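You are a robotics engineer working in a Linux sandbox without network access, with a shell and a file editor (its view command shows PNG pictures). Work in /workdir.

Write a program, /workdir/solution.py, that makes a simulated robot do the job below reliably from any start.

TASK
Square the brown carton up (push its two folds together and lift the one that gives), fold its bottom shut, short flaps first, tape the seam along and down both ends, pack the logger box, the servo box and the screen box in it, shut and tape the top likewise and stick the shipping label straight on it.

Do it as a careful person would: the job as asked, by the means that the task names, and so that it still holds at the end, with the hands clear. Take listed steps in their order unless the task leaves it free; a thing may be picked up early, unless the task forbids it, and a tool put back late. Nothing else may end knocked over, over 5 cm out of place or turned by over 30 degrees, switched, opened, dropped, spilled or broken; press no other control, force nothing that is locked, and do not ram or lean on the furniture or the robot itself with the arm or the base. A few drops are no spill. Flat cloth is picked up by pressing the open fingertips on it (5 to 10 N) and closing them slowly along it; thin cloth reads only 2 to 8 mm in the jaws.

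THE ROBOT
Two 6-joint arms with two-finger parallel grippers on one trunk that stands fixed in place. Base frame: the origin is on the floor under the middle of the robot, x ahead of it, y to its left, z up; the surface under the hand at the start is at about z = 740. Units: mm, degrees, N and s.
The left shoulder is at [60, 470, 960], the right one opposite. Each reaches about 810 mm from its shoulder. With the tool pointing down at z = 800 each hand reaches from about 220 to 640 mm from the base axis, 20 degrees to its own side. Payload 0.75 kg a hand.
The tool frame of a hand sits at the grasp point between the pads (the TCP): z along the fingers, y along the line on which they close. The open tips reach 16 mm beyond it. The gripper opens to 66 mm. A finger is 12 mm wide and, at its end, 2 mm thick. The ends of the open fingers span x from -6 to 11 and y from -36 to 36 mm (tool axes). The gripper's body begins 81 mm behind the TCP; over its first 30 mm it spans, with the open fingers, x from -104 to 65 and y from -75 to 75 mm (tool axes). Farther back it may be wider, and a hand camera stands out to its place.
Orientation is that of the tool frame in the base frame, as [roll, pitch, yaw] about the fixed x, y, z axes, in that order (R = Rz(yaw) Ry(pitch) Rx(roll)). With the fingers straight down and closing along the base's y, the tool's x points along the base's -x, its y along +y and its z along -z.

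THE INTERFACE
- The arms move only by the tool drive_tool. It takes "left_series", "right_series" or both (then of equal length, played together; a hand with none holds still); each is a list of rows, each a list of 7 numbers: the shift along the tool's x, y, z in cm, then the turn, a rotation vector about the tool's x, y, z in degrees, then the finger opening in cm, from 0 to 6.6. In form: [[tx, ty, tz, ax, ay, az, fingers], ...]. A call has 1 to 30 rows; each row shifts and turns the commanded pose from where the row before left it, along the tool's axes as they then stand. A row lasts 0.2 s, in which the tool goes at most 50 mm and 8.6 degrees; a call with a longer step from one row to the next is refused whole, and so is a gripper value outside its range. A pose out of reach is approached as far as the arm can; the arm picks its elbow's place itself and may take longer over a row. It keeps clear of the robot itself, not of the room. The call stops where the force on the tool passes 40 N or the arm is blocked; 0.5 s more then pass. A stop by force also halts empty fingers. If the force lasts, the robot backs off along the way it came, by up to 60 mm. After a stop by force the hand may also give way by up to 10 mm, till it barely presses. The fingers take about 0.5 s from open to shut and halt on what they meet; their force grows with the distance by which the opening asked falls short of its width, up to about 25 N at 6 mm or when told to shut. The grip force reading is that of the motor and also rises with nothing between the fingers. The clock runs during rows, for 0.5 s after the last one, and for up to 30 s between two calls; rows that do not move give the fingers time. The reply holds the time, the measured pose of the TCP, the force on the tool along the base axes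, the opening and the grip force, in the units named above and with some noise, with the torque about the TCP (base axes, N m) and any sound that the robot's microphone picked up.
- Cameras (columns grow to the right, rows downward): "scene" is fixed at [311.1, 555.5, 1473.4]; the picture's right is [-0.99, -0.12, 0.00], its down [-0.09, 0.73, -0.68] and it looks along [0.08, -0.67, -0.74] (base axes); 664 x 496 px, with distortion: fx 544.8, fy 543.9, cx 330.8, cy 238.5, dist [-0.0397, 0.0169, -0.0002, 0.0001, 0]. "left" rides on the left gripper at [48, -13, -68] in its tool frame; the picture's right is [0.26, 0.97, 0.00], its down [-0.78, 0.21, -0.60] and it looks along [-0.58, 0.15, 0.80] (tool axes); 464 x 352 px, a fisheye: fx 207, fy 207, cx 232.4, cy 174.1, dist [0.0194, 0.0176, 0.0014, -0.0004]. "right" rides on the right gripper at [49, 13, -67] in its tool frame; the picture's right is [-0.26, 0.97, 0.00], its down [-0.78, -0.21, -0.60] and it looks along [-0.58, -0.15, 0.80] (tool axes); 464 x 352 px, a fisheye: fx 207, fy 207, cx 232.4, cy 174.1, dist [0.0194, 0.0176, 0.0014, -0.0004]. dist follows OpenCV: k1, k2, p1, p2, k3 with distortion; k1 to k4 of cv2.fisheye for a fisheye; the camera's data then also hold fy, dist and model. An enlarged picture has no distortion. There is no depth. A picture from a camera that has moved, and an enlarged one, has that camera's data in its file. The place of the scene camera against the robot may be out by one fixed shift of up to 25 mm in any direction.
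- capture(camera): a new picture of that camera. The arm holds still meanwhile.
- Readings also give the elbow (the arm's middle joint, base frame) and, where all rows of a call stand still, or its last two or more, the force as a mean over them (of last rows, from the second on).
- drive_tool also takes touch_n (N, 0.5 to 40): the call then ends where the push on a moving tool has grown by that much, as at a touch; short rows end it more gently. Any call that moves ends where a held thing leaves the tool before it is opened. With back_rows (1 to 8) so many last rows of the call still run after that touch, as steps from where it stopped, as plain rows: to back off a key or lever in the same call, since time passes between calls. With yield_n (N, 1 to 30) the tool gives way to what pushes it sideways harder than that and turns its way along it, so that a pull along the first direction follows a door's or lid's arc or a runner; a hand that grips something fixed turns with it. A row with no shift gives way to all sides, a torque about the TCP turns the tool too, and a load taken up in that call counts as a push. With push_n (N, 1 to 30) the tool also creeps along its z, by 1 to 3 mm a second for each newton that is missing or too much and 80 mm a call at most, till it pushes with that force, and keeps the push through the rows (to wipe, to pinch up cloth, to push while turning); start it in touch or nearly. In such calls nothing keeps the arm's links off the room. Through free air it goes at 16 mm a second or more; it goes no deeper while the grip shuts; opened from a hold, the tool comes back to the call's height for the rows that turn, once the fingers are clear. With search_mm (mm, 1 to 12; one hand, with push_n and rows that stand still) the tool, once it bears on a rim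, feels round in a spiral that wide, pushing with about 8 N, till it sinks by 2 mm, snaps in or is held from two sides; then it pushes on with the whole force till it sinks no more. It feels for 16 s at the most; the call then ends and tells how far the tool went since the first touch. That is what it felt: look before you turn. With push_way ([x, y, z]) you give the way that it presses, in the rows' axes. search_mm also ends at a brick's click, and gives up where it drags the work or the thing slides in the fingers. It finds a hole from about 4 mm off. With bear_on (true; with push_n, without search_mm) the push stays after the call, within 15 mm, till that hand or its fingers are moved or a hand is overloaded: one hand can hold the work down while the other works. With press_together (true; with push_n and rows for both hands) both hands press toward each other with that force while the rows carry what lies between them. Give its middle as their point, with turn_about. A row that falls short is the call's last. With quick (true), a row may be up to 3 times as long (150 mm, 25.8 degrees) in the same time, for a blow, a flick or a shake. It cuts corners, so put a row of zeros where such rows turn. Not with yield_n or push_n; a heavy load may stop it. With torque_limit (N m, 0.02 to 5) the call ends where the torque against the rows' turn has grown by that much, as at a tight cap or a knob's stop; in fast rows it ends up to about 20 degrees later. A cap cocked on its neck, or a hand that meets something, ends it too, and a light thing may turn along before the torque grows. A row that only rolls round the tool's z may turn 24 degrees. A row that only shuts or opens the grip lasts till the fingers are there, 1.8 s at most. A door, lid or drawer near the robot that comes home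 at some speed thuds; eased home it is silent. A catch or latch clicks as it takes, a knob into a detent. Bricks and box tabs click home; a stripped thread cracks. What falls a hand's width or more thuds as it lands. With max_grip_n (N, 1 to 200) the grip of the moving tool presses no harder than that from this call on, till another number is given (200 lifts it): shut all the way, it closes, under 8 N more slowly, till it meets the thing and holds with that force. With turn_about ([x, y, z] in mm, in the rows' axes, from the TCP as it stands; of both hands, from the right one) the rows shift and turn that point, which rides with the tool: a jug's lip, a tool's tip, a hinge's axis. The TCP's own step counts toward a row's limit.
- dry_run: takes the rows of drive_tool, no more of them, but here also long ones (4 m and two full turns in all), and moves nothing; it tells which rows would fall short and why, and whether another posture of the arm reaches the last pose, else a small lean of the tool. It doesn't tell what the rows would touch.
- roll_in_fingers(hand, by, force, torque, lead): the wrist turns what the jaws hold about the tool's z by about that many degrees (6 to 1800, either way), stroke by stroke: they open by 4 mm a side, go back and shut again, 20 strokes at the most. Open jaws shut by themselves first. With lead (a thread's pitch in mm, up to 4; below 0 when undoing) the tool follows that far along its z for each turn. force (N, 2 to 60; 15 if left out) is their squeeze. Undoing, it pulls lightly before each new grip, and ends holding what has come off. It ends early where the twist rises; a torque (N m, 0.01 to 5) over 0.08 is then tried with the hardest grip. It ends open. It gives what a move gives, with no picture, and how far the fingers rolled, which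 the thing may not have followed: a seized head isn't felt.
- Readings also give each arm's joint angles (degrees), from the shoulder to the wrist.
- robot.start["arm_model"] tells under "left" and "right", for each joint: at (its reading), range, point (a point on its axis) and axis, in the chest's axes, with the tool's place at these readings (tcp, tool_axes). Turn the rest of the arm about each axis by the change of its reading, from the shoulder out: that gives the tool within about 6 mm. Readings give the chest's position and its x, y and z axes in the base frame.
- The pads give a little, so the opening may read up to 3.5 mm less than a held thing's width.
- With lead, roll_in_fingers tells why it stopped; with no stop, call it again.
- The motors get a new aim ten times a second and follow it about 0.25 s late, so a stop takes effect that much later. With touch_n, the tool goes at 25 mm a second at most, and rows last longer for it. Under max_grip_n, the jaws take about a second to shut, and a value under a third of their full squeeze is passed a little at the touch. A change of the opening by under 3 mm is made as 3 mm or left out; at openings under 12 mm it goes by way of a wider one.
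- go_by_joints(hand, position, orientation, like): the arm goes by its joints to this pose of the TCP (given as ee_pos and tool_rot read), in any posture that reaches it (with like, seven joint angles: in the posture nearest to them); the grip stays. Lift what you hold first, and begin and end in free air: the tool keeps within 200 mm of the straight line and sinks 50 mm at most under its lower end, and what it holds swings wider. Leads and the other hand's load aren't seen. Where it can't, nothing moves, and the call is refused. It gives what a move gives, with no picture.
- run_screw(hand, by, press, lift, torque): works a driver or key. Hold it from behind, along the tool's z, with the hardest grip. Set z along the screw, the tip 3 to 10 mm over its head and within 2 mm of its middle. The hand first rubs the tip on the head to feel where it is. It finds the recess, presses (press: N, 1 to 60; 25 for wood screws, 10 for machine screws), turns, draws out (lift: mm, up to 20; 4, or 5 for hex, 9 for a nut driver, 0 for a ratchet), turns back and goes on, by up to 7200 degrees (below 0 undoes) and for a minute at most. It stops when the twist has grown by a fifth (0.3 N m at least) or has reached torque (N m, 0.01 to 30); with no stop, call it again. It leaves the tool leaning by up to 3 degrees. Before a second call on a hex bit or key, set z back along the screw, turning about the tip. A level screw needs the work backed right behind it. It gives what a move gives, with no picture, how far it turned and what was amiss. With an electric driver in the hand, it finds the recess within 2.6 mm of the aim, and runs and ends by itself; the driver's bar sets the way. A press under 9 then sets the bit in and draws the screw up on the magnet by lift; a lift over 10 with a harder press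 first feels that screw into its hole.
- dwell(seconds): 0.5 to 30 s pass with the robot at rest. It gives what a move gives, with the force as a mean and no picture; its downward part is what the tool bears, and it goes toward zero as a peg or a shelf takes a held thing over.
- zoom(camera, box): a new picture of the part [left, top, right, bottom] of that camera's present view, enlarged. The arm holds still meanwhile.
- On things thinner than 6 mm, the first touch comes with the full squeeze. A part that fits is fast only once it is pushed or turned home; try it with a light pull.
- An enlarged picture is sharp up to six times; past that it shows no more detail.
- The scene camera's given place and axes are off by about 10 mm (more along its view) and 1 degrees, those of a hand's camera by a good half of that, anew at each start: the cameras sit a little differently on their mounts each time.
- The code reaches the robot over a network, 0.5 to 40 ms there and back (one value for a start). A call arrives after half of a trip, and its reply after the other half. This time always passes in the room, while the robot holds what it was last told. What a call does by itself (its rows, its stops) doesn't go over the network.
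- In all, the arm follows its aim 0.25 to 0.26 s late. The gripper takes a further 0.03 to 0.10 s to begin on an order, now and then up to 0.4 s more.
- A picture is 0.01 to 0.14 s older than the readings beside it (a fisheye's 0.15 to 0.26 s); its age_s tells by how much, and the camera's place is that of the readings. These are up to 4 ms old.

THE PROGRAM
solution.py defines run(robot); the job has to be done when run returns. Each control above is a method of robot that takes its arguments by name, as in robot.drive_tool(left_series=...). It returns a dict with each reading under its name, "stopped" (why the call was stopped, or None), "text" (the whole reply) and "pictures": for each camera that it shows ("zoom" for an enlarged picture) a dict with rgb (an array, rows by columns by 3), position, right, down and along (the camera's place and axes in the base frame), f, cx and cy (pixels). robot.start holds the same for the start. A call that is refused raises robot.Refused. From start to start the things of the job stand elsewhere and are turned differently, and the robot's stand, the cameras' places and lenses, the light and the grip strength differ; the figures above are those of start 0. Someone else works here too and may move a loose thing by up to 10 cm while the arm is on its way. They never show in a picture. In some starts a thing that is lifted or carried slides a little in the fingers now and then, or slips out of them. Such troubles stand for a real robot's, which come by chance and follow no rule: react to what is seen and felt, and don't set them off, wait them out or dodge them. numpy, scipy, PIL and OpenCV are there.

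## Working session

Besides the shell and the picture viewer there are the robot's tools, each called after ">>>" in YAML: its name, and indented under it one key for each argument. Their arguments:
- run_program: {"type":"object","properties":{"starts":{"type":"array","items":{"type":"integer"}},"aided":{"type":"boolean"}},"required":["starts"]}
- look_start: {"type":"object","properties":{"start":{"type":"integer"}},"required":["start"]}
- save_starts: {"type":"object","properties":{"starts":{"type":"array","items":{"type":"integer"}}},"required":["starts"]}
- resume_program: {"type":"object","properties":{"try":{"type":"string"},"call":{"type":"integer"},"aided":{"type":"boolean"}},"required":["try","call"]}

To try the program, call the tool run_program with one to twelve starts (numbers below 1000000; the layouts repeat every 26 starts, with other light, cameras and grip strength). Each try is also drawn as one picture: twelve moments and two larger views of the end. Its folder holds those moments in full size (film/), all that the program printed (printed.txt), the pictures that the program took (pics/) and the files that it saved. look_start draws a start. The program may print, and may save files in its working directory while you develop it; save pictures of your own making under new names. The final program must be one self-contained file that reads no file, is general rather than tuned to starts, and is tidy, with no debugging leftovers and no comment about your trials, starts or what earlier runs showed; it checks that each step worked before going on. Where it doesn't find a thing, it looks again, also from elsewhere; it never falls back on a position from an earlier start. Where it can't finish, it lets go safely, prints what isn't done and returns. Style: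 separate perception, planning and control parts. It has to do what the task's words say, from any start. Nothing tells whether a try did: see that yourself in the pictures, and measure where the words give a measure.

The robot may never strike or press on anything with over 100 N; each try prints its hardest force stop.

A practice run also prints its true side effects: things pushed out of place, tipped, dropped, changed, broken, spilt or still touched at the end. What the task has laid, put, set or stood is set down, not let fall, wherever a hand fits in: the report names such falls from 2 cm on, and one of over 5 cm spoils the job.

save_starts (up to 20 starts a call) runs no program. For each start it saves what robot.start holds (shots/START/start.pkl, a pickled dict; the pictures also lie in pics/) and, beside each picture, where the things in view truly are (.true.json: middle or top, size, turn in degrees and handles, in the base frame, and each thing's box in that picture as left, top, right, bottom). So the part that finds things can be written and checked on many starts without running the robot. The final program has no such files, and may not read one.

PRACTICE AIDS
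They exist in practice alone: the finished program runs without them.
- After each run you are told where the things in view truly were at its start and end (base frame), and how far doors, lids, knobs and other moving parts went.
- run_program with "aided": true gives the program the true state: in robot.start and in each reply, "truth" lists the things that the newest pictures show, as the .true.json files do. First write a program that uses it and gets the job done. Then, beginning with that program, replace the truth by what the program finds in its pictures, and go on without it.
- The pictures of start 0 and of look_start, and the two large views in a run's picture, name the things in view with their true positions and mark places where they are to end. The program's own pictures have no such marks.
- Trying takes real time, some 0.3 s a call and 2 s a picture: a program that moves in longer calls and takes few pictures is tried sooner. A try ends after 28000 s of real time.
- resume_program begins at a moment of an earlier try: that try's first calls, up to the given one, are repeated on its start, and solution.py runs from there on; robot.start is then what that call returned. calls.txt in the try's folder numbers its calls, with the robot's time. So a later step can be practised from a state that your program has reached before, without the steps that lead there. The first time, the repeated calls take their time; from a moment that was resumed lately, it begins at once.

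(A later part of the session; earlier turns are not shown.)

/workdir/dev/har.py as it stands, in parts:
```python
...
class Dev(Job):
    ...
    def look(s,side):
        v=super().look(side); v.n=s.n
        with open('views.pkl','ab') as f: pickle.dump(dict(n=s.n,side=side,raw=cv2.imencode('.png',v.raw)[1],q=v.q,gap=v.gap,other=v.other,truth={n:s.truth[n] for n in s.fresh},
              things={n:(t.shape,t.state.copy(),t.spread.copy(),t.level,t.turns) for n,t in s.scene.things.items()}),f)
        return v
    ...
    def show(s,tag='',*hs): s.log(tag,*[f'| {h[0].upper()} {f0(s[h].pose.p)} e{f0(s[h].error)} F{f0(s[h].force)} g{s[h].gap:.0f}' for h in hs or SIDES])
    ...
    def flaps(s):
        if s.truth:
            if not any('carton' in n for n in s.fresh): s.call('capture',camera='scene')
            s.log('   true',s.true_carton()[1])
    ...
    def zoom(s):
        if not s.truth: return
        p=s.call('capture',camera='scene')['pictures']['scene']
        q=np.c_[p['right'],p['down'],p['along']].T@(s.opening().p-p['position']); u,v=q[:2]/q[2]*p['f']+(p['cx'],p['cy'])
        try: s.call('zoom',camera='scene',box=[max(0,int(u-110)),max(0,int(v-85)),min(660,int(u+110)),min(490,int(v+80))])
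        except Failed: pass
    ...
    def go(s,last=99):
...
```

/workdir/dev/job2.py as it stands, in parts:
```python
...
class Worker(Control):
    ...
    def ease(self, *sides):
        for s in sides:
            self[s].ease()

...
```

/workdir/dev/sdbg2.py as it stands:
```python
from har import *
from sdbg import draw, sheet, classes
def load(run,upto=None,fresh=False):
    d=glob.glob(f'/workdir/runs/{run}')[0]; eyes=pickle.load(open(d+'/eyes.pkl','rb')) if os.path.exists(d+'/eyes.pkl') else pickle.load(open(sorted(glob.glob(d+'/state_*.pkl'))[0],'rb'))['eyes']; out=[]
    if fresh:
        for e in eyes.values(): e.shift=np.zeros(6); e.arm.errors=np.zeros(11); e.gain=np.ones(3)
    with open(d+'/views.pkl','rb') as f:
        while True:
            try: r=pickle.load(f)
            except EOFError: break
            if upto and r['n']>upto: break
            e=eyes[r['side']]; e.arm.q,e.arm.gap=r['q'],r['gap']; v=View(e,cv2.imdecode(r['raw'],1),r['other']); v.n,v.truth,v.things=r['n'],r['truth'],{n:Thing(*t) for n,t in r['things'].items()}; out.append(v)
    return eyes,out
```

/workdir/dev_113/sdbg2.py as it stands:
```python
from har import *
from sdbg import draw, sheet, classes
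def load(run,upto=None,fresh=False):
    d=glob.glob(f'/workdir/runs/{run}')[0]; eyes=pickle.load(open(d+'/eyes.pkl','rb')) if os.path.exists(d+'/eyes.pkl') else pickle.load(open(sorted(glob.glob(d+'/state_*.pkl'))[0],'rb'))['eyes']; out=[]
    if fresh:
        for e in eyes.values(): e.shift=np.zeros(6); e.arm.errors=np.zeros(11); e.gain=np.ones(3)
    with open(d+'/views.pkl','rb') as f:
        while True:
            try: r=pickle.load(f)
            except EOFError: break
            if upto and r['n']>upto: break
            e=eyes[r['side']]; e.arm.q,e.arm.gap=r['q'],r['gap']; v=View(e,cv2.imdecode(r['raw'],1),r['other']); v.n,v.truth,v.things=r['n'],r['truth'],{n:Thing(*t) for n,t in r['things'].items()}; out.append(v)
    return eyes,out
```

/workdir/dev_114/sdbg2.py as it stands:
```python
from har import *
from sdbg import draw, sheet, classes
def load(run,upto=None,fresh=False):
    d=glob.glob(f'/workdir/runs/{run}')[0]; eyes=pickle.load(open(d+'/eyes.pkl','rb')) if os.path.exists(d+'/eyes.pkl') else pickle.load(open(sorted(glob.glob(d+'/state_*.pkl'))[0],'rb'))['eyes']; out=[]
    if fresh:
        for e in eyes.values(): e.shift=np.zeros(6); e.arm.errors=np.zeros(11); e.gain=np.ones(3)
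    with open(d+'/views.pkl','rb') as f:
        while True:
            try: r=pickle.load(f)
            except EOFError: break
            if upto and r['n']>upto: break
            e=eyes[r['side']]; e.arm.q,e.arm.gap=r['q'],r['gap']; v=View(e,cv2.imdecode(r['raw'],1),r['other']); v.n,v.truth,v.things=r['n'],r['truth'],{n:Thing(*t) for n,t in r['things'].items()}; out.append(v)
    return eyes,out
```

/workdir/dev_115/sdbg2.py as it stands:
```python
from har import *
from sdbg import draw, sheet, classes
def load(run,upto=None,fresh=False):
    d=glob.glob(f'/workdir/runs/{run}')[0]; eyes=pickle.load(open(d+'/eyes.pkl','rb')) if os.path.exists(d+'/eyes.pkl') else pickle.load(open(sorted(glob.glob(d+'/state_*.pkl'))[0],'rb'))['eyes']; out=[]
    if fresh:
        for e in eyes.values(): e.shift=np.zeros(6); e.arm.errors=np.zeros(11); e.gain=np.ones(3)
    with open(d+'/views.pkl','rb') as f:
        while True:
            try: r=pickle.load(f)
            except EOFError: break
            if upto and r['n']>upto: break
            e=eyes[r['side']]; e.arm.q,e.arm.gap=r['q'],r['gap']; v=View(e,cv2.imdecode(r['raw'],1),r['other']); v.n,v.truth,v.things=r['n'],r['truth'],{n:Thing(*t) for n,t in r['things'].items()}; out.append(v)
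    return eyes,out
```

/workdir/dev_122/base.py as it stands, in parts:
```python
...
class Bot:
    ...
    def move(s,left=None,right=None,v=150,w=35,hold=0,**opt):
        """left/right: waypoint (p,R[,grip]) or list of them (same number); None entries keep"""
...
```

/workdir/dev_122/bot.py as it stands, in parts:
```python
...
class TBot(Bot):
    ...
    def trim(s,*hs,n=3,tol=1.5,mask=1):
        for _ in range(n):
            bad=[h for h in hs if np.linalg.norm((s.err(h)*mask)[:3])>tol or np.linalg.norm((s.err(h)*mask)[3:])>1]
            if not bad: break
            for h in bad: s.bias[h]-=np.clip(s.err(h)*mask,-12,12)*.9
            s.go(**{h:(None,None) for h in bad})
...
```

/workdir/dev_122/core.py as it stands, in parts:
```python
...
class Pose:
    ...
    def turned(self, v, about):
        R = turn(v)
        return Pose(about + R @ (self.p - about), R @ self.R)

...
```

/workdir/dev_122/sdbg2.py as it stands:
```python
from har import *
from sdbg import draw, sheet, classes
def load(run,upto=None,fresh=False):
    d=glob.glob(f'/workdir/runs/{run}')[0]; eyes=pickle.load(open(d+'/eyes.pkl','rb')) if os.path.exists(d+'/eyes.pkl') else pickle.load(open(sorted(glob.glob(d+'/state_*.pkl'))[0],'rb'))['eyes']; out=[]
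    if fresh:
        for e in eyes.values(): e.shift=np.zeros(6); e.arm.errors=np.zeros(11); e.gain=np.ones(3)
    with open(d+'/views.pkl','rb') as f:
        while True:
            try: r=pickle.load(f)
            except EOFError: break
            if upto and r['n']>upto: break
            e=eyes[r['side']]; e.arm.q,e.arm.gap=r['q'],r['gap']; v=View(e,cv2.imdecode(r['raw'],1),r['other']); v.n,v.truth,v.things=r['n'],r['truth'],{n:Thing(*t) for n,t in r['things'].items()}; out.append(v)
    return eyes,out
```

```bash
cd /workdir && for f in runs/131_start*/log.txt; do echo "${f:14:4} $(grep -h -E "\] (52|held|unpinched right) \|" $f | sed 's/ c\[[^]]*\] fw\[[^]]*\]//g; s/ vz[-0-9.]*//g; s/ top [-0-9 ]*$//; s/\.0\b//g; s/ [0-9]*s\]/]/' | grep -E "unpinched" | sed 's/.*| R//' | tr '\n' ' ')"; done | cut -c1-170; sed -n '/^ *6[3-5][0-9]\b/p' runs/131_start2116/calls.txt | sed -n 12,32p | cut -c1-150
```

```text
2106  [263 -57 952] e[0 -1 3 0 0 -0] F[-3 -4 -0] g55  [269 -58 875] e[1 1 0 0 -0 -0] F[4 4 -2] g56 
2107  [263 -58 950] e[1 -0 1 0 -0 -0] F[-1 0 -2] g56  [272 -56 876] e[2 1 1 0 -0 -0] F[3 2 -1] g56 
2108  [264 -57 949] e[0 0 0 0 0 0] F[-6 -6 -2] g56  [266 -55 876] e[1 1 1 0 -0 0] F[2 2 -2] g56 
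2109  [262 -55 948] e[-1 1 0 0 0 0] F[3 2 -0] g56  [269 -54 876] e[0 1 1 0 -0 -0] F[3 3 -1] g56 
2110  [263 -56 949] e[0 1 0 0 0 -0] F[6 6 -0] g56  [242 -58 869] e[-18 0 -9 -2 0 0] F[5 9 -16] g56 
2111  [263 -57 948] e[-0 1 1 0 -0 0] F[-3 -1 -2] g56  [271 -59 876] e[1 1 -0 0 -0 0] F[4 4 -2] g56 
2112  [263 -56 946] e[0 -1 0 0 0 -0] F[0 0 -1] g56  [268 -54 876] e[1 1 1 0 -0 -0] F[4 5 -1] g56 
2113  [261 -55 950] e[-0 1 -0 0 -0 0] F[8 7 -1] g56  [268 -56 877] e[2 1 1 0 -0 -0] F[4 5 -2] g56 
2114  [267 -56 949] e[0 -1 2 0 0 0] F[3 3 -1] g56  [261 -54 867] e[-6 -1 -9 -1 0 0] F[1 2 -6] g55 
2115  [265 -60 950] e[0 1 1 0 0 0] F[3 2 0] g56 
2116  [265 -54 949] e[1 0 2 0 0 -0] F[3 2 -0] g57  [258 -53 865] e[-10 1 -11 -2 1 1] F[-4 -1 -10] g57 
2126  [264 -57 949] e[-0 -0 0 0 -0 0] F[3 2 -1] g56  [258 -52 865] e[-9 2 -9 -1 1 1] F[7 11 -10] g56 
641 923.4 s drive_tool
642 924.6 s drive_tool
643 925.9 s drive_tool
644 927.1 s drive_tool
645 928.8 s drive_tool
646 930.1 s drive_tool
647 931.2 s drive_tool
648 932.3 s drive_tool
649 935.6 s drive_tool
650 936.9 s drive_tool
651 938.8 s go_by_joints
652 940.6 s go_by_joints
653 942.8 s drive_tool
654 943.9 s drive_tool
655 945.0 s drive_tool
656 946.1 s drive_tool
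657 947.0 s drive_tool
658 948.8 s drive_tool
659 950.1 s drive_tool
```

```bash
cd /workdir && cat > solution.py <<'E'
import sys; sys.path.insert(0,'/workdir/dev')
from har import *
class T(Dev):
    def pic(s,tag):
        s.show(tag); s.zoom(); s.flaps(); s.look('right'); s.look('left')
    def leave_pinch(self, side, top):
        if side=='left': return super().leave_pinch(side,top)
        arm, out = self[side], SIGN[side] * top.R[:, 1]
        self.pic('a')
        arm.ease()
        opening = np.sign(arm.pose.R[2, 1])
        pose = arm.pose + arm.pose.R[:, 1] * opening * 20 + top.R @ vec(3, 0, 3)
        self.move({side: pose}, grip={side: 56}, speed=50, wait=1)
        self.pic('b')
        pose = pose.turned(-3 * top.R[:, 1], pose.at(0, -28 * opening, 16)) + top.R @ vec(12, 0, 13)
        self.move({side: pose}, speed=60)
        self.pic('c')
        self.trim(side, tol=2.5, tries=4)
        self.pic('d')
        raise SystemError
def run(robot): T(robot).go(13)
E
tmp/L 2115 "packing the screen" 30 170; tmp/L 2115 "finding" 40 150 | grep -E "screen|left|push|stage"; echo; tmp/L 2106 "taping the top" 200 150 | grep -E -B4 -A2 "RETRY|STOP" | head -70
```

```text
[558] ===== packing the screen box
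[558] left ['screen box']
[558] left ['screen box']
[558] left ['screen box']
[558] left ['screen box']
[558] RETRY the screen box does not go into the carton
[576]   see carton [325.1 -0.4 -0.1 92.8 0.1 -0.2 -2.3 -0.9] share 0.82 
[576] overlaid 787.30 [325.1 -0.4 -0.1 92.8 0.1 0 0 19.1]
[582]   see carton [325.2 0 0 92.7 0.1 -0.3 -2.5 -0.5] share 0.85 
[582] left ['screen box']
[582] left ['screen box']
[582] left ['screen box']
[582] left ['screen box']
[582] RETRY the screen box does not go into the carton
[598]   see carton [325.2 0 0 92.7 0.1 -0.3 -2.5 -0.5] share 0.85 
[598] overlaid 787.30 [325.2 0 0 92.7 0.1 -0.3 -2.5 -0.5]
[604]   see carton [325.2 -0.2 0 92.7 0.1 -0.2 -2.4 -0.6] share 0.85 
[604] left ['screen box']
[604] left ['screen box']
[604] left ['screen box']
[604] left ['screen box']
[604] RETRY the screen box does not go into the carton
[620]   see carton [325.2 -0.2 0 92.7 0.1 -0.2 -2.4 -0.6] share 0.85 
[620] overlaid 787.30 [325.2 -0.2 0 92.7 0.1 0 0 4.2]
[626]   see carton [324.9 0.2 0 92.6 0.1 -0.2 -2.3 -0.6] share 0.86 
[626] left ['screen box']
[626] left ['screen box']
[626] left ['screen box']
[626] left ['screen box']
[626] RETRY the screen box does not go into the carton
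[66] left [1.1 -0.1 -0.6 -3.5 -1.1 3 -2.5 -0.3 -2 0.3 0.3] [-6.8 1.4 1 0.1 0.3 -0] right [-1.2 -0.2 0.3 2.3 0.8 -0.2 2.5 0.4 -0.5 0.3 0.2] [-5.1 2.5 -
[66]   see screen box [673.3 -131.1 70.9] share 0.84 
[66] left []
[93] stage logger box left [460 430 760] off -15.46 h 110.00 room 17.14 tilt 40.00 4
[116] push screen box right drag [673.3 -131.1 70.9]
[121]   see screen box [674.9 -130.5 70.8] share 1.00 
[131]   see screen box [629 -121.2 73] share 0.96 
[131] left ['screen box']
[152] left ['screen box']
[201] pushed -34 | L [315 212 750] e[1 13 1 -0 -0 0] F[-10 27 26] g0 | R [314 -182 756] e[1 -27 -3 -2 1 -4] F[2 -23 -2] g0

[772] gun grasp 43 0
[775]   see tape gun [269.1 -637.8 185.3] share 0.20 
[785] gun grasp 43 0
[788]   see tape gun [269.4 -638 185.2] share 0.21 
[802] STOP drive_tool stopped in row 5 (right hand): force at 48 N 
[802]   at | L [326 -74 877] e[0 -0 1 -0 1 -0] F[-1 2 2] g65 | R [314 -622 792] e[4 -5 -18 1 -2 1] F[-2 0 4] g44
[802]   q [49.9 42.3 86.8 -88 -48.4 -27.4] [-19.2 33.8 106.6 -17.5 77.4 -20.4]
[803] gripped | R [314 -622 792] e[-0 -0 -0 0 -0 -0] F[-0 -0 2] g22
[803] 13.10
[805] 31.90
[806] STOP drive_tool stopped in row 7 (right hand): the held thing left the tool
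[809]   gun [0 0 0 0 0 0] share 0.00 gap 0.00
[809] RETRY the tape gun is not in the hand
[828]   see carton [389.5 -33.9 -101.8 92.3 90 90 88.8 90.1] share 0.96 
[828] overlaid 787.30 [389.5 -33.9 -101.8 92.3 70 90 54 90.1]
--
[873] left only | L [331 -73 875] e[2 0 -1 -0 1 1] F[-4 7 22] g66 | R [447 -140 981] e[-1 -0 1 0 -0 0] F[4 4 0] g36
[876]   see carton [389.9 -31.9 -102.1 92.4 90 90 89.2 90.1] share 0.83 
[876] gun grasp 43 0
[881]   see tape gun [269.6 -637.9 185.3] share 0.01 
[891] RETRY the tape gun is not to be found
[910]   see carton [389.9 -31.9 -102.1 92.4 90 90 89.2 90.1] share 0.83 
[910] overlaid 787.30 [389.9 -31.9 -102.1 92.4 90 90 51.6 90.1]
--
[955] left only | L [330 -73 876] e[1 -0 -0 -0 0 0] F[-2 2 20] g66 | R [450 -140 979] e[2 -0 -1 -0 -0 -0] F[9 7 2] g36
[959]   see carton [389.9 -33.1 -102 92.4 90 90 88.9 90.1] share 0.86 
[959] gun grasp 43 0
[964]   see tape gun [269.6 -637.9 185.3] share 0.02 
[974] RETRY the tape gun is not to be found
[993]   see carton [389.9 -33.1 -102 92.4 90 90 88.9 90.1] share 0.86 
[993] overlaid 787.30 [389.9 -33.1 -102 92.4 90 90 51.3 90.1]
--
[1051] gun grasp 43 0
[1054]   see tape gun [258.5 -452.6 145.4] share 0.21 
[1064] gun grasp 43 0
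[1067]   see tape gun [264.5 -443.5 141.3] share 0.25 
[1081] STOP drive_tool stopped in row 5 (right hand): force at 46 N 
[1081]   at | L [330 -73 876] e[1 -0 1 -0 1 -0] F[-2 2 3] g66 | R [317 -447 792] e[5 4 -18 -2 0 -2] F[-3 1 5] g44
[1081]   q [49.8 42.1 87.3 -86.5 -47.2 -27.9] [-9.5 29.3 117.2 20.1 71.5 15.4]
[1082] gripped | R [317 -447 792] e[-0 -0 0 0 -0 0] F[1 1 3] g0
[1082] 0.00
[1082] RETRY the fingers miss the tape gun
[1082] FAILED shutting and taping the top: the fingers miss the tape gun
```

>>> resume_program:
  try: "131_start2116"
  call: 617
  aided: true

```text
start 2116: the program ran to its end; ended at 957 s after 64 calls; force stops 0; side effects: parcel front top is still touched; picture: runs/132_start2116/film.png
truly, at the start (base frame, mm): brown carton middle [343.0, -50.0, 742.0], turned -76.0 degrees; logger box middle [610.0, 100.0, 760.0], turned 110.0 degrees; brown carton inside top [304.0, -60.0, 818.0], turned -76.0 degrees; servo box middle [591.0, -210.0, 757.0], turned -102.0 degrees; screen box middle [599.0, -87.0, 755.0], turned 175.0 degrees; shipping label middle [621.0, -350.0, 815.0], turned -83.0 degrees; brown carton left wall middle [334.0, -16.0, 748.0], turned to 2.0 degrees (shut 90.0, open 0.0); brown carton left top flap middle [412.0, 3.0, 748.0], turned to 0.0 degrees (shut 90.0, open 0.0); brown carton back bottom flap middle [298.0, -216.0, 751.0], turned to 0.0 degrees (shut 90.0, open 0.0); brown carton back wall middle [379.0, -195.0, 751.0], turned to 178.0 degrees (shut 90.0, open 0.0); brown carton left bottom flap middle [256.0, -35.0, 748.0], turned to 0.0 degrees (shut 90.0, open 0.0); brown carton front top flap middle [424.0, -30.0, 742.0], turned to 0.0 degrees (shut 90.0, open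 0.0); brown carton back top flap middle [460.0, -175.0, 751.0], turned to 0.0 degrees (shut 90.0, open 0.0); brown carton front bottom flap middle [261.0, -70.0, 742.0], turned to 0.0 degrees (shut 90.0, open 0.0); red tape gun middle [454.0, -506.0, 769.0], turned 3.0 degrees; label feeder middle [647.0, -347.0, 777.0], turned -83.0 degrees
truly, at the end (base frame, mm): brown carton middle [264.0, 9.0, 787.0], turned 91.0 degrees; logger box middle [345.0, -25.0, 767.0], turned -89.0 degrees; brown carton inside top [341.0, 10.0, 748.0], turned 91.0 degrees; servo box middle [364.0, 38.0, 763.0], turned -89.0 degrees; screen box middle [349.0, -9.0, 800.0], turned -180.0 degrees; shipping label middle [621.0, -350.0, 815.0], turned -83.0 degrees; brown carton front top flap middle [288.0, 9.0, 863.0], turned to 38.6 degrees (shut 90.0, open 0.0); brown carton left top flap middle [341.0, -64.0, 832.0], turned to 86.1 degrees (shut 90.0, open 0.0); brown carton right top flap middle [340.0, 84.0, 832.0], turned to 85.5 degrees (shut 90.0, open 0.0); brown carton back top flap middle [418.0, 11.0, 871.0], turned to -0.1 degrees (shut 90.0, open 0.0); brown carton left wall middle [342.0, -102.0, 787.0], turned to 89.7 degrees (shut 90.0, open 0.0); brown carton front bottom flap middle [302.0, 9.0, 742.0], turned to 90.0 degrees (shut 90.0, open 0.0); brown carton right wall middle [340.0, 122.0, 787.0], turned to 89.7 degrees (shut 90.0, open 0.0); brown carton back wall middle [418.0, 11.0, 787.0], turned to 90.3 degrees (shut 90.0, open 0.0); brown carton right bottom flap middle [340.0, 84.0, 745.0], turned to 89.7 degrees (shut 90.0, open 0.0); yellow cloth middle [577.0, 343.0, 763.0], its own corners [[670.0, 352.0, 741.0], [631.0, 289.0, 741.0], [522.0, 301.0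, 741.0], [547.0, 438.0, 750.0]], 22% lying open
truly, parts that move: brown carton left wall turns from 90 (shut) to 0 (open) degrees: 2 at the start, 2 to 135 on the way, 89.7 at the end; brown carton left top flap turns from 90 (shut) to 0 (open) degrees: 0 at the start, 0 to 92.8 on the way, 86.1 at the end; brown carton back bottom flap turns from 90 (shut) to 0 (open) degrees: 0 at the start, -1.9 to 90.3 on the way, 90 at the end; brown carton back wall turns from 90 (shut) to 0 (open) degrees: 178 at the start, 45 to 178 on the way, 90.3 at the end; brown carton left bottom flap turns from 90 (shut) to 0 (open) degrees: 0 at the start, 0 to 93.8 on the way, 89.7 at the end; brown carton front top flap turns from 90 (shut) to 0 (open) degrees: 0 at the start, -4.4 to 38.7 on the way, 38.6 at the end; brown carton back top flap turns from 90 (shut) to 0 (open) degrees: 0 at the start, -2 to 10.7 on the way, -0.1 at the end; brown carton front bottom flap turns from 90 (shut) to 0 (open) degrees: 0 at the start, 0 to 90.3 on the way, 90 at the end
CRASH ~~~~~~~~^^^^^^^^^^^^^^^^
  File "/workdir/dev/job2.py", line 167, in attempt
    return step()
  File "/workdir/dev/job2.py", line 535, in fold_flaps
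    self.leave_pinch('right', top)
    ~~~~~~~~~~~~~~~~^^^^^^^^^^^^^^
  File "solution.py", line 20, in leave_pinch
    raise SystemError
SystemError
 retries 0 | 681 calls 957s sim 94s real
```

```bash
cd /workdir; tmp/L 2116 "resumed" 50 190 | cut -c1-190 | tail -32;  grep true runs/132_start2116/log.txt | tail -8 | cut -c1-130; ls runs/132_start2116/pics | tail -32 | tr '\n' ' '; cat tmp/raw.py
```

```text
[637] 63 | L [242 69 874] e[-2 -2 0 -0 -0 1] F[3 -1 7] g64 | R [242 -63 875] e[-2 2 1 1 -1 -0] F[3 2 8] g66
[637]    true u89.6/0.00 th89.7 bot 90 90 - 90
[638] 60 | L [243 68 864] e[-0 -1 1 -0 -0 1] F[4 -0 7] g64 | R [242 -62 863] e[-1 -0 -0 1 -0 -1] F[2 0 8] g66
[638]    true u89.6/0.00 th89.7 bot 90 90 90 90
[641] 56 | L [243 63 857] e[-7 -2 1 -0 1 -1] F[-12 13 8] g43 | R [244 -57 856] e[-7 1 -0 1 0 1] F[-9 -7 5] g43
[641]    true u90.2/-0.00 th89.7 bot 90 90 90 90
[644] 52 | L [265 62 845] e[2 1 -0 -1 0 -1] F[-8 7 6] g14 | R [265 -55 846] e[2 -1 0 1 0 1] F[-12 -10 6] g12
[644]    true u89.5/0.00 th89.7 bot 90 90 90 90
[646] unpinched left | L [266 61 877] e[1 -1 1 -0 -0 0] F[4 -3 -1] g55 | R [269 -55 847] e[6 -0 1 1 0 0] F[-9 -10 6] g13
[654] held | L [319 28 931] e[3 0 2 0 -1 -0] F[2 -5 11] g65 | R [269 -54 847] e[6 1 1 1 0 0] F[-8 -6 5] g15
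[654]    true u89/0.00 th89.7 bot 90 - 90 90
[654] a | L [319 28 931] e[3 0 2 0 -1 -0] F[2 -5 11] g65 | R [269 -54 847] e[6 1 1 1 0 0] F[-8 -6 5] g15
[656]    true u89/0.00 th89.7 bot 90 - 90 90
[661] b | L [322 30 931] e[6 1 2 0 -1 -0] F[3 -5 12] g64 | R [258 -53 864] e[-0 1 -1 0 -0 0] F[2 2 -3] g57
[663]    true u89.7/-0.00 th89.7 bot 90 90 - -
[668] c | L [323 30 931] e[7 2 2 0 -1 0] F[4 -5 11] g64 | R [264 -53 868] e[-5 0 -9 -1 1 1] F[2 4 -7] g56
[670]    true u90.6/-0.00 th89.7 bot 90 90 - 90
[675] d | L [323 30 931] e[7 2 2 0 -1 0] F[4 -4 11] g64 | R [269 -54 876] e[1 -0 -1 0 -0 -0] F[11 9 -6] g57
[677]    true u90.5/-0.00 th89.7 bot 90 90 - -
[681] Traceback (most recent call last):
  File "/workdir/dev/har.py", line 95, in go
    s.log('=====',steps[s.at][0]); e=s.attempt(steps[s.at][1])
                                     ~~~~~~~~~^^^^^^^^^^^^^^^^
  File "/workdir/dev/job2.py", line 167, in attempt
    return step()
  File "/workdir/dev/job2.py", line 535, in fold_flaps
    self.leave_pinch('right', top)
    ~~~~~~~~~~~~~~~~^^^^^^^^^^^^^^
  File "solution.py", line 20, in leave_pinch
    raise SystemError
SystemError

[638 920s]    true c[321.0 6.0 789.8] fw[246 6 787] u89.6/0.00 vz1.00 th89.7 bot 90 90 90 90 top 1 91 -0 92
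[641 924s]    true c[321.7 6.8 787.4] fw[247 6 787] u90.2/-0.00 vz1.00 th89.7 bot 90 90 90 90 top 6 90 -0 91
[644 927s]    true c[331.0 7.2 787.2] fw[256 7 787] u89.5/0.00 vz1.00 th89.7 bot 90 90 90 90 top 35 91 -0 90
[654 944s]    true c[336.1 7.5 787.3] fw[261 9 787] u89.0/0.00 vz1.00 th89.7 bot 90 - 90 90 top 38 85 -0 90
[656 944s]    true c[336.1 7.5 787.3] fw[261 9 787] u89.0/0.00 vz1.00 th89.7 bot 90 - 90 90 top 38 85 -0 90
[663 948s]    true c[339.3 9.1 787.3] fw[264 9 787] u89.7/-0.00 vz1.00 th89.7 bot 90 90 - - top 38 85 -0 88
[670 952s]    true c[341.1 10.0 787.3] fw[266 9 787] u90.6/-0.00 vz1.00 th89.7 bot 90 90 - 90 top 39 85 -0 86
[677 955s]    true c[340.9 9.9 787.4] fw[266 9 787] u90.5/-0.00 vz1.00 th89.7 bot 90 90 - - top 39 86 -0 86
712_scene.json 712_scene.png 713_zoom.json 713_zoom.png 715_right.json 715_right.png 717_left.json 717_left.png 719_scene.json 719_scene.png 720_zoom.json 720_zoom.png 722_right.json 722_right.png 724_left.json 724_left.png 726_scene.json 726_scene.png 727_zoom.json 727_zoom.png 729_right.json 729_right.png 731_left.json 731_left.png 733_scene.json 733_scene.png 734_zoom.json 734_zoom.png 736_right.json 736_right.png 738_left.json 738_left.png import sys; sys.path.insert(0,'/workdir/dev')
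from sdbg2 import *
ims=[]
for spec in sys.argv[1:]:
    run,ns=spec.split(':'); eyes,V=load(run)
    for n in ns.split(','):
        v=min(V,key=lambda v:abs(v.n-int(n))); im=np.uint8(np.clip(v.rgb*1.2,0,1)**.8*255); im=cv2.resize(im,None,fx=1.4,fy=1.4,interpolation=cv2.INTER_CUBIC); cv2.putText(im,f'{run} {v.n} {v.eye.arm.side}',(2,14),0,.5,(255,255,255)); ims.append(im)
sheet(ims,min(3,len(ims)),w=620)
```

```bash
cd /workdir && python - <<'E'
import cv2,numpy as np
P='runs/132_start2116/pics/'
r=lambda n:cv2.resize(cv2.imread(P+n+'.png'),(620,470),interpolation=cv2.INTER_CUBIC)
g=lambda im:np.uint8((im/255)**.7*255)
cv2.imwrite('tmp/m.png',np.vstack([np.hstack([g(r(n)) for n in row]) for row in (('713_zoom','720_zoom','727_zoom'),('715_right','722_right','729_right'))]))
E
grep -n "PINCH = " -A4 dev_122/ways.py; grep -n "def leave_pinch" -A12 dev_122/job2.py; grep true runs/132_start2116/log.txt | head -4 | cut -c1-130
```

```text
263:PINCH = [(135, 56, 56, 32, 38, 66), (116, 56, 55, 30, 38, 66), (106, 57, 54, 28, 38, 66), (95, 58, 49, 26, 38, 66),
264-         (85, 60, 44, 24, 38, 66), (77, 61, 35, 22, 38, 66), (70, 62, 27, 20, 38, 66), (66, 62, 18, 20, 38, 66),
265-         (63, 62, 8, 20, 38, 66), (60, 63, -3, 20, 38, 66), (58, 67, -4, 20, 40, 60), (57, 71, -4, 20, 41, 50),
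266-         (56, 73, -4, 20, 42, 40), (55, 73, -4, 20, 43, 29), (54, 73, -4, 20, 44, 19), (52, 73, -4, 20, 46, 9)]
267-
563:    def leave_pinch(self, side, top):
564-        """Open round the inner finger, lift that clear of both flaps and draw it out along the seam."""
565-        arm, out = self[side], SIGN[side] * top.R[:, 1]
566-        arm.ease()
567-        opening = np.sign(arm.pose.R[2, 1])
568-        pose = arm.pose + arm.pose.R[:, 1] * opening * 22 + top.R @ vec(3, 0, 3)
569-        self.move({side: pose}, grip={side: 56}, speed=50, wait=1)
570-        pose = pose.turned(-3 * top.R[:, 1], pose.at(0, -28 * opening, 16)) + top.R @ vec(16, 0, 13)
571-        self.move({side: pose}, speed=60)
572-        self.trim(side, tol=2, tries=1)
573-        self.move({side: [pose + out * 80, pose + out * 120 + Z * 10, pose + out * 140 + Z * 95]}, speed=100)
574-
575-    def carry(self, end, slack=1):
[633 916s]    true c[322.6 6.1 787.9] fw[248 6 788] u89.7/0.00 vz1.00 th89.7 bot 90 90 - 90 top 1 34 -0 33
[637 920s]    true c[319.1 5.9 792.8] fw[244 6 787] u89.6/0.00 vz1.00 th89.7 bot 90 90 - 90 top 1 79 -0 78
[638 920s]    true c[321.0 6.0 789.8] fw[246 6 787] u89.6/0.00 vz1.00 th89.7 bot 90 90 90 90 top 1 91 -0 92
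[641 924s]    true c[321.7 6.8 787.4] fw[247 6 787] u90.2/-0.00 vz1.00 th89.7 bot 90 90 90 90 top 6 90 -0 91
```

View /workdir/tmp/m.png

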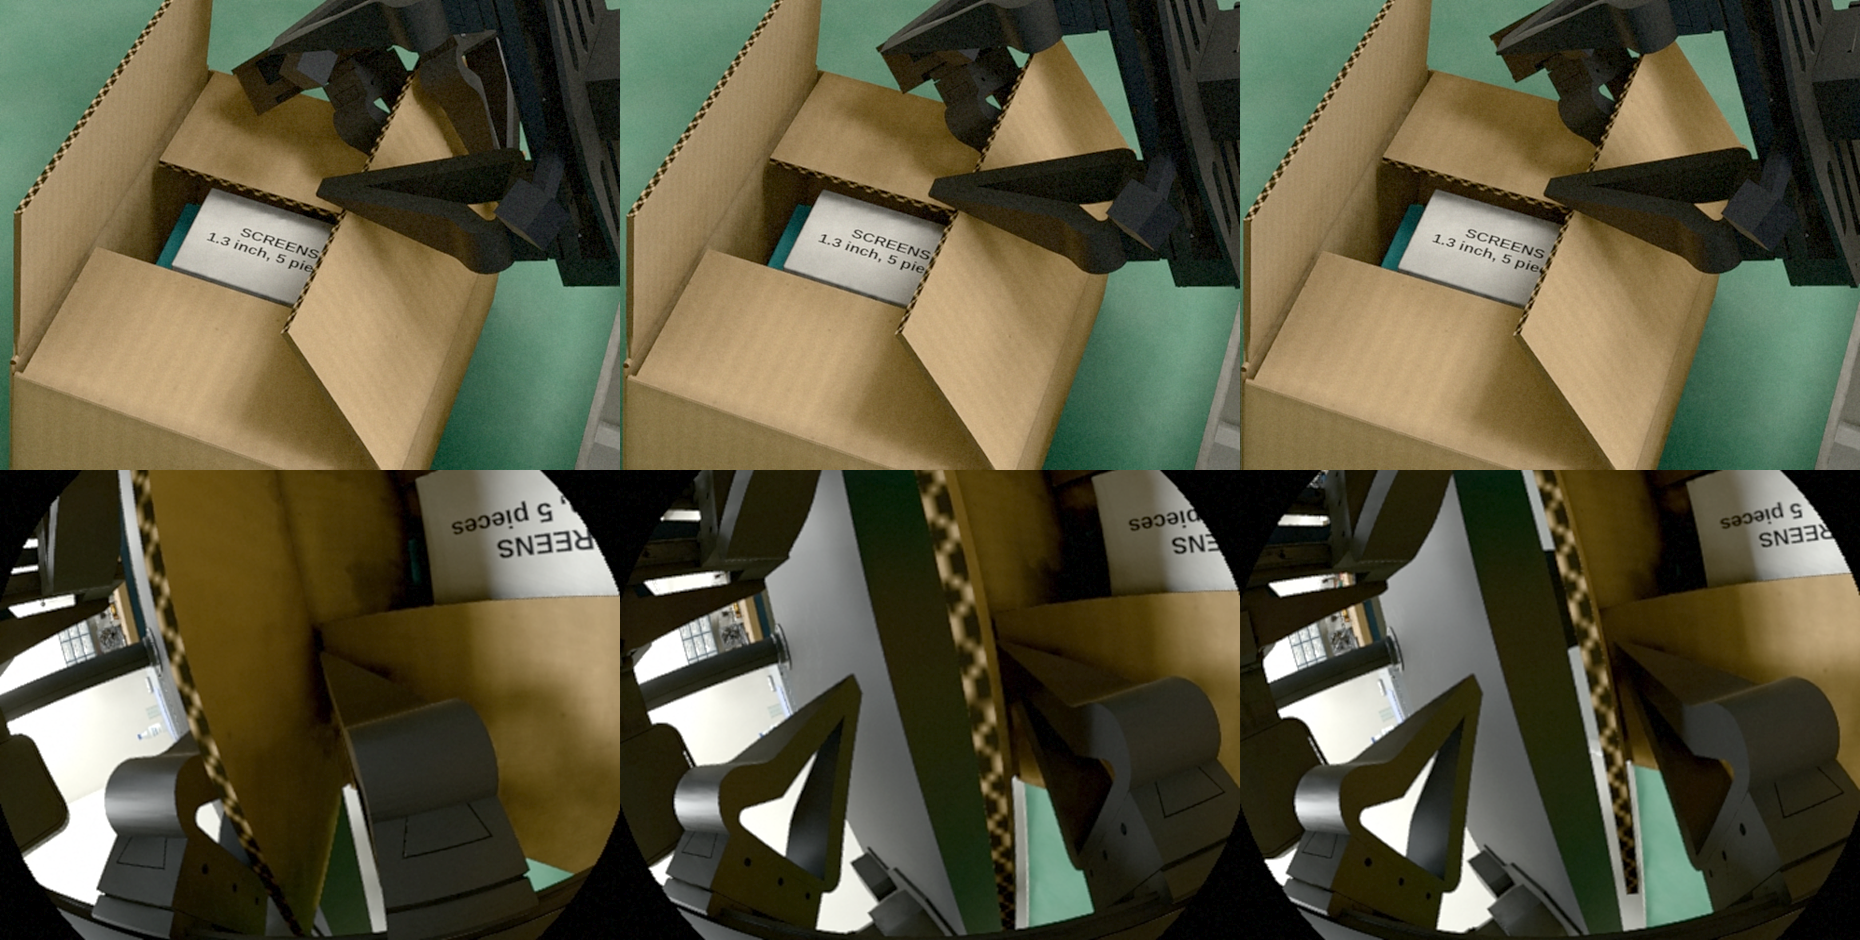

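```bash
cd /workdir && python - <<'E'
import cv2,numpy as np
P='runs/132_start2116/pics/'
r=lambda n:cv2.resize(cv2.imread(P+n+'.png')[70:290,220:380],None,fx=2.9,fy=2.9,interpolation=cv2.INTER_CUBIC)
g=lambda im:np.uint8(np.clip(im/255*2,0,1)**.6*255)
cv2.imwrite('tmp/m.png',np.hstack([g(r(n)) for n in ('715_right','722_right','729_right','736_right')]))
E
for s in 2110 2114; do grep -E "\] (52|held|unpinched right|ironed) \||STOP" runs/131_start$s/log.txt | tail -4 | sed 's/ [0-9]*s\]/]/' | cut -c1-150; done; grep -n "def trim" -A22 dev/core.py; grep -n "def ease" -A14 dev/core.py
```

```text
[654] 52 | L [268 55 851] e[3 -3 5 -2 -0 -1] F[-10 5 7] g15 | R [259 -58 848] e[-7 -1 3 -0 -0 1] F[-11 -10 2] g13
[666] held | L [321 24 933] e[2 -1 4 -0 -1 -0] F[0 1 12] g64 | R [261 -58 849] e[-5 -0 3 -0 -0 1] F[-3 -3 1] g14
[668] unpinched right | L [322 25 931] e[4 -1 3 -0 -1 -0] F[1 2 13] g64 | R [242 -58 869] e[-18 0 -9 -2 0 0] F[5 9 -16] g56
[678] ironed | L [346 27 875] e[1 2 3 0 -1 1] F[-2 13 15] g65 | R [263 -197 980] e[2 1 6 1 -1 0] F[1 1 -1] g55
[634] 52 | L [268 61 845] e[2 2 -1 -1 -0 -1] F[-10 8 8] g14 | R [266 -54 846] e[-1 2 0 -0 1 1] F[-12 -7 6] g13
[645] held | L [320 26 932] e[1 -1 4 0 -1 -0] F[-0 -2 11] g65 | R [267 -54 846] e[1 2 0 0 1 1] F[-8 -2 4] g13
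[647] unpinched right | L [324 28 932] e[5 1 3 0 -1 0] F[2 -2 11] g65 | R [261 -54 867] e[-6 -1 -9 -1 0 0] F[1 2 -6] g55
[657] ironed | L [347 28 874] e[1 2 2 0 -0 0] F[-1 8 12] g65 | R [266 -194 973] e[-1 0 2 0 -0 0] F[-3 -1 -1] g55
364:    def trim(self, *sides, tol=1.2, free=(), tries=3):
365-        """Correct what is left between the hands and their goals, but for the free directions."""
366-        for _ in range(tries):
367-            off = []
368-            for s in sides:
369-                e = self[s].error
370-                for d in free:
371-                    e[:3] -= d * (e[:3] @ d)
372-                if norm(e[:3]) > tol or norm(e[3:]) > max(1, tol / 2):
373-                    self[s].fix = np.clip(self[s].fix - .8 * np.clip(e, -10, 10), -25, 25)
374-                    off.append(s)
375-            if not off or not self.move({s: None for s in off}):
376-                break
377-
378-    def follow(self, paths, gain=.7, most=30, **options):
379-        """Go through the poses one by one against a load, making up for what the arms give way."""
380-        for poses in zip(*paths.values()):
381-            if not self.move(dict(zip(paths, poses)), relax=False, **options):
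382-                return False
383-            for s in paths:
384-                self[s].fix[:3] = np.clip(self[s].fix[:3] - gain * self[s].error[:3], -most, most)
385-        return True
246:    def ease(self):
247-        """Have the next move drop the correction and the push."""
248-        self.fix, self.push = np.zeros(6), (np.zeros(3), TIP)
249-
250-    def command(self, goal, strain, near, lead):
251-        """Joint target, friction lead and the pose to command so that the tool truly comes to goal; strain is a correction and a force."""
252-        q = ik(self.side, self.base.inv() @ goal.nudged(strain[:6]), near, None)
253-        if q is None or np.abs(q - near).max() > (100 if abs(q[4]) > 15 else 200) or np.any((q - self.offset - LIMITS[0]) * (LIMITS[1] - q + self.offset) < 0):
254-            raise Failed(f'the {self.side} hand cannot reach {goal.p.round()}')
255-        q = q - self.offset
256-        tau = weight_torques(self.side, q, self.load)
257-        drag = DRAG + DRAG_LOAD * np.abs(tau)
258-        lead = np.zeros(6) if lead is None else np.clip(lead + 8 * (q - near), -drag, drag)
259-        tool, points, dirs = chain(self.side, q)
260-        press = np.cross(dirs, tool.at(self.push[1]) - points) @ strain[6:] / 1000
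```

View /workdir/tmp/m.png

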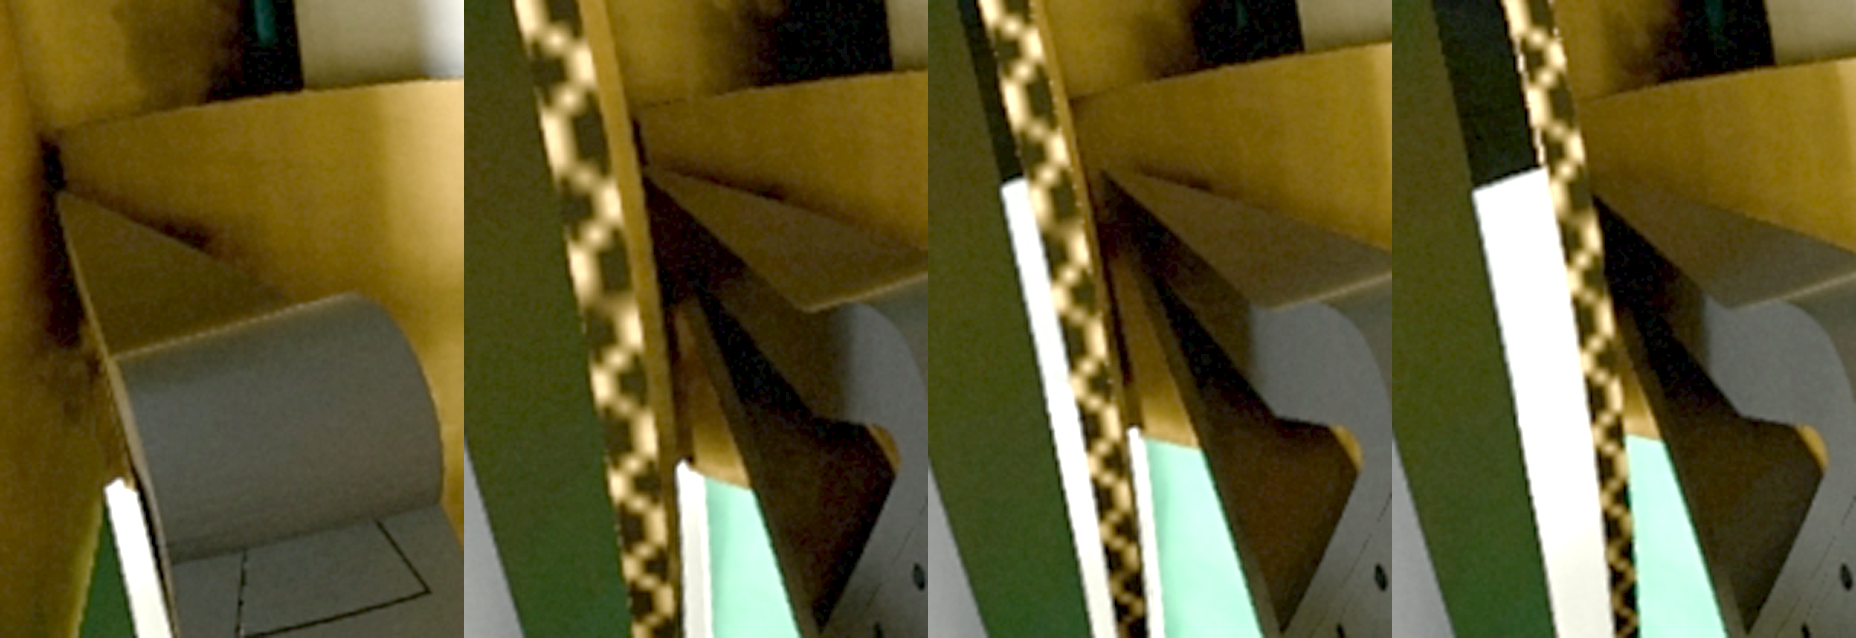

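```bash
cd /workdir && python - <<'E'
import cv2,numpy as np
P='runs/132_start2116/pics/'
g=lambda im:np.uint8(np.clip(im/255*1.6,0,1)**.55*255)
r=lambda n:cv2.resize(cv2.imread(P+n+'.png'),(620,470),interpolation=cv2.INTER_CUBIC)
s=lambda n:cv2.resize(cv2.imread(P+n+'.png')[90:330,180:500],(620,470),interpolation=cv2.INTER_CUBIC)
cv2.imwrite('tmp/m.png',np.vstack([np.hstack([g(r(n)) for n in ('724_left','731_left','738_left')]),np.hstack([g(s(n)) for n in ('719_scene','726_scene','733_scene')])]))
E
sed -n 1,45p dev/plan.py | cut -c1-200
```

```text
from core import *

HAND_BALLS = np.array([(0, 30, 0, 18), (0, -30, 0, 18), (0, 0, 0, 18), (0, 32, -45, 32), (0, -32, -45, 32), (0, 55, -90, 28), (0, -55, -90, 28),
                       (0, 0, -90, 35), (-88, 0, -122, 40), (-45, 0, -125, 30), (45, 0, -88, 32), (0, 0, -150, 42), (0, 0, -200, 45)], float)


FINGER = np.array([(x, y, z) for xs, ys, z in (((-4, 9), (0, 2), 16), ((-10, 14), (1, 8), 1), ((-15, 18), (1, 14), -14), ((-21, 23), (2, 20), -29),
                                               ((-28, 28), (4, 28), -52)) for x in xs for y in ys], float)
BODY = np.array([(x, y, z) for xs, ys, zs in (((-8, 8), range(-75, 76, 25), (-71,)), ((-22, 22), range(-75, 76, 25), (-83, -106)),
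                                              ((42, 65), (-24, 0, 24), (-76, -100)), ((-104, -80, -55), (-25, 0, 25), (-92,)),
                                              ((-116, -72), (-25, 0, 25), (-125, -146)), ((-35, 30), (-28, 28), (-150, -200)))
                 for x in xs for y in ys for z in zs], float)


def hand_points(pose, gap):
    """Points on the outline of a hand, as balls without a radius."""
    one = FINGER + Y * gap / 2
    points = pose.at(np.vstack([one, one * vec(1, -1, 1), BODY]))
    return np.c_[points, np.zeros(len(points))]


def balls(side, q, held=()):
    """Balls (x, y, z, radius) that cover the hand, what it holds and the arm."""
    tool, points, _ = chain(side, q)
    S, elbow, wrist = points[1:4]
    hand = np.vstack([HAND_BALLS, *held])
    arm = [(*(wrist + (elbow - wrist) * t), 42) for t in (.2, .4, .6, .8, 1)] + [(*(elbow + (S - elbow) * t), 48) for t in (.2, .4)]
    return np.vstack([np.c_[tool.at(hand[:, :3]), hand[:, 3]], arm])


def depth(points, block):
    """Distance of points from a block (pose, half size); below zero inside it."""
    d = np.abs(block[0].local(points)) - block[1]
    return np.linalg.norm(np.maximum(d, 0), axis=1) + np.minimum(d.max(1), 0)


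def clearance(mine, blocks, other=None):
    gaps = [(depth(mine[:, :3], b) - mine[:, 3]).min() for b in blocks]
    if other is not None:
        gaps.append((np.linalg.norm(mine[:, None, :3] - other[:, :3], axis=2) - mine[:, 3:] - other[:, 3]).min())
    return min(gaps)


def route(side, start, end, blocks, other, held=(), margin=30):
    """Joint angles to pass through from start to end, clear of the blocks and of the other arm's balls."""
```

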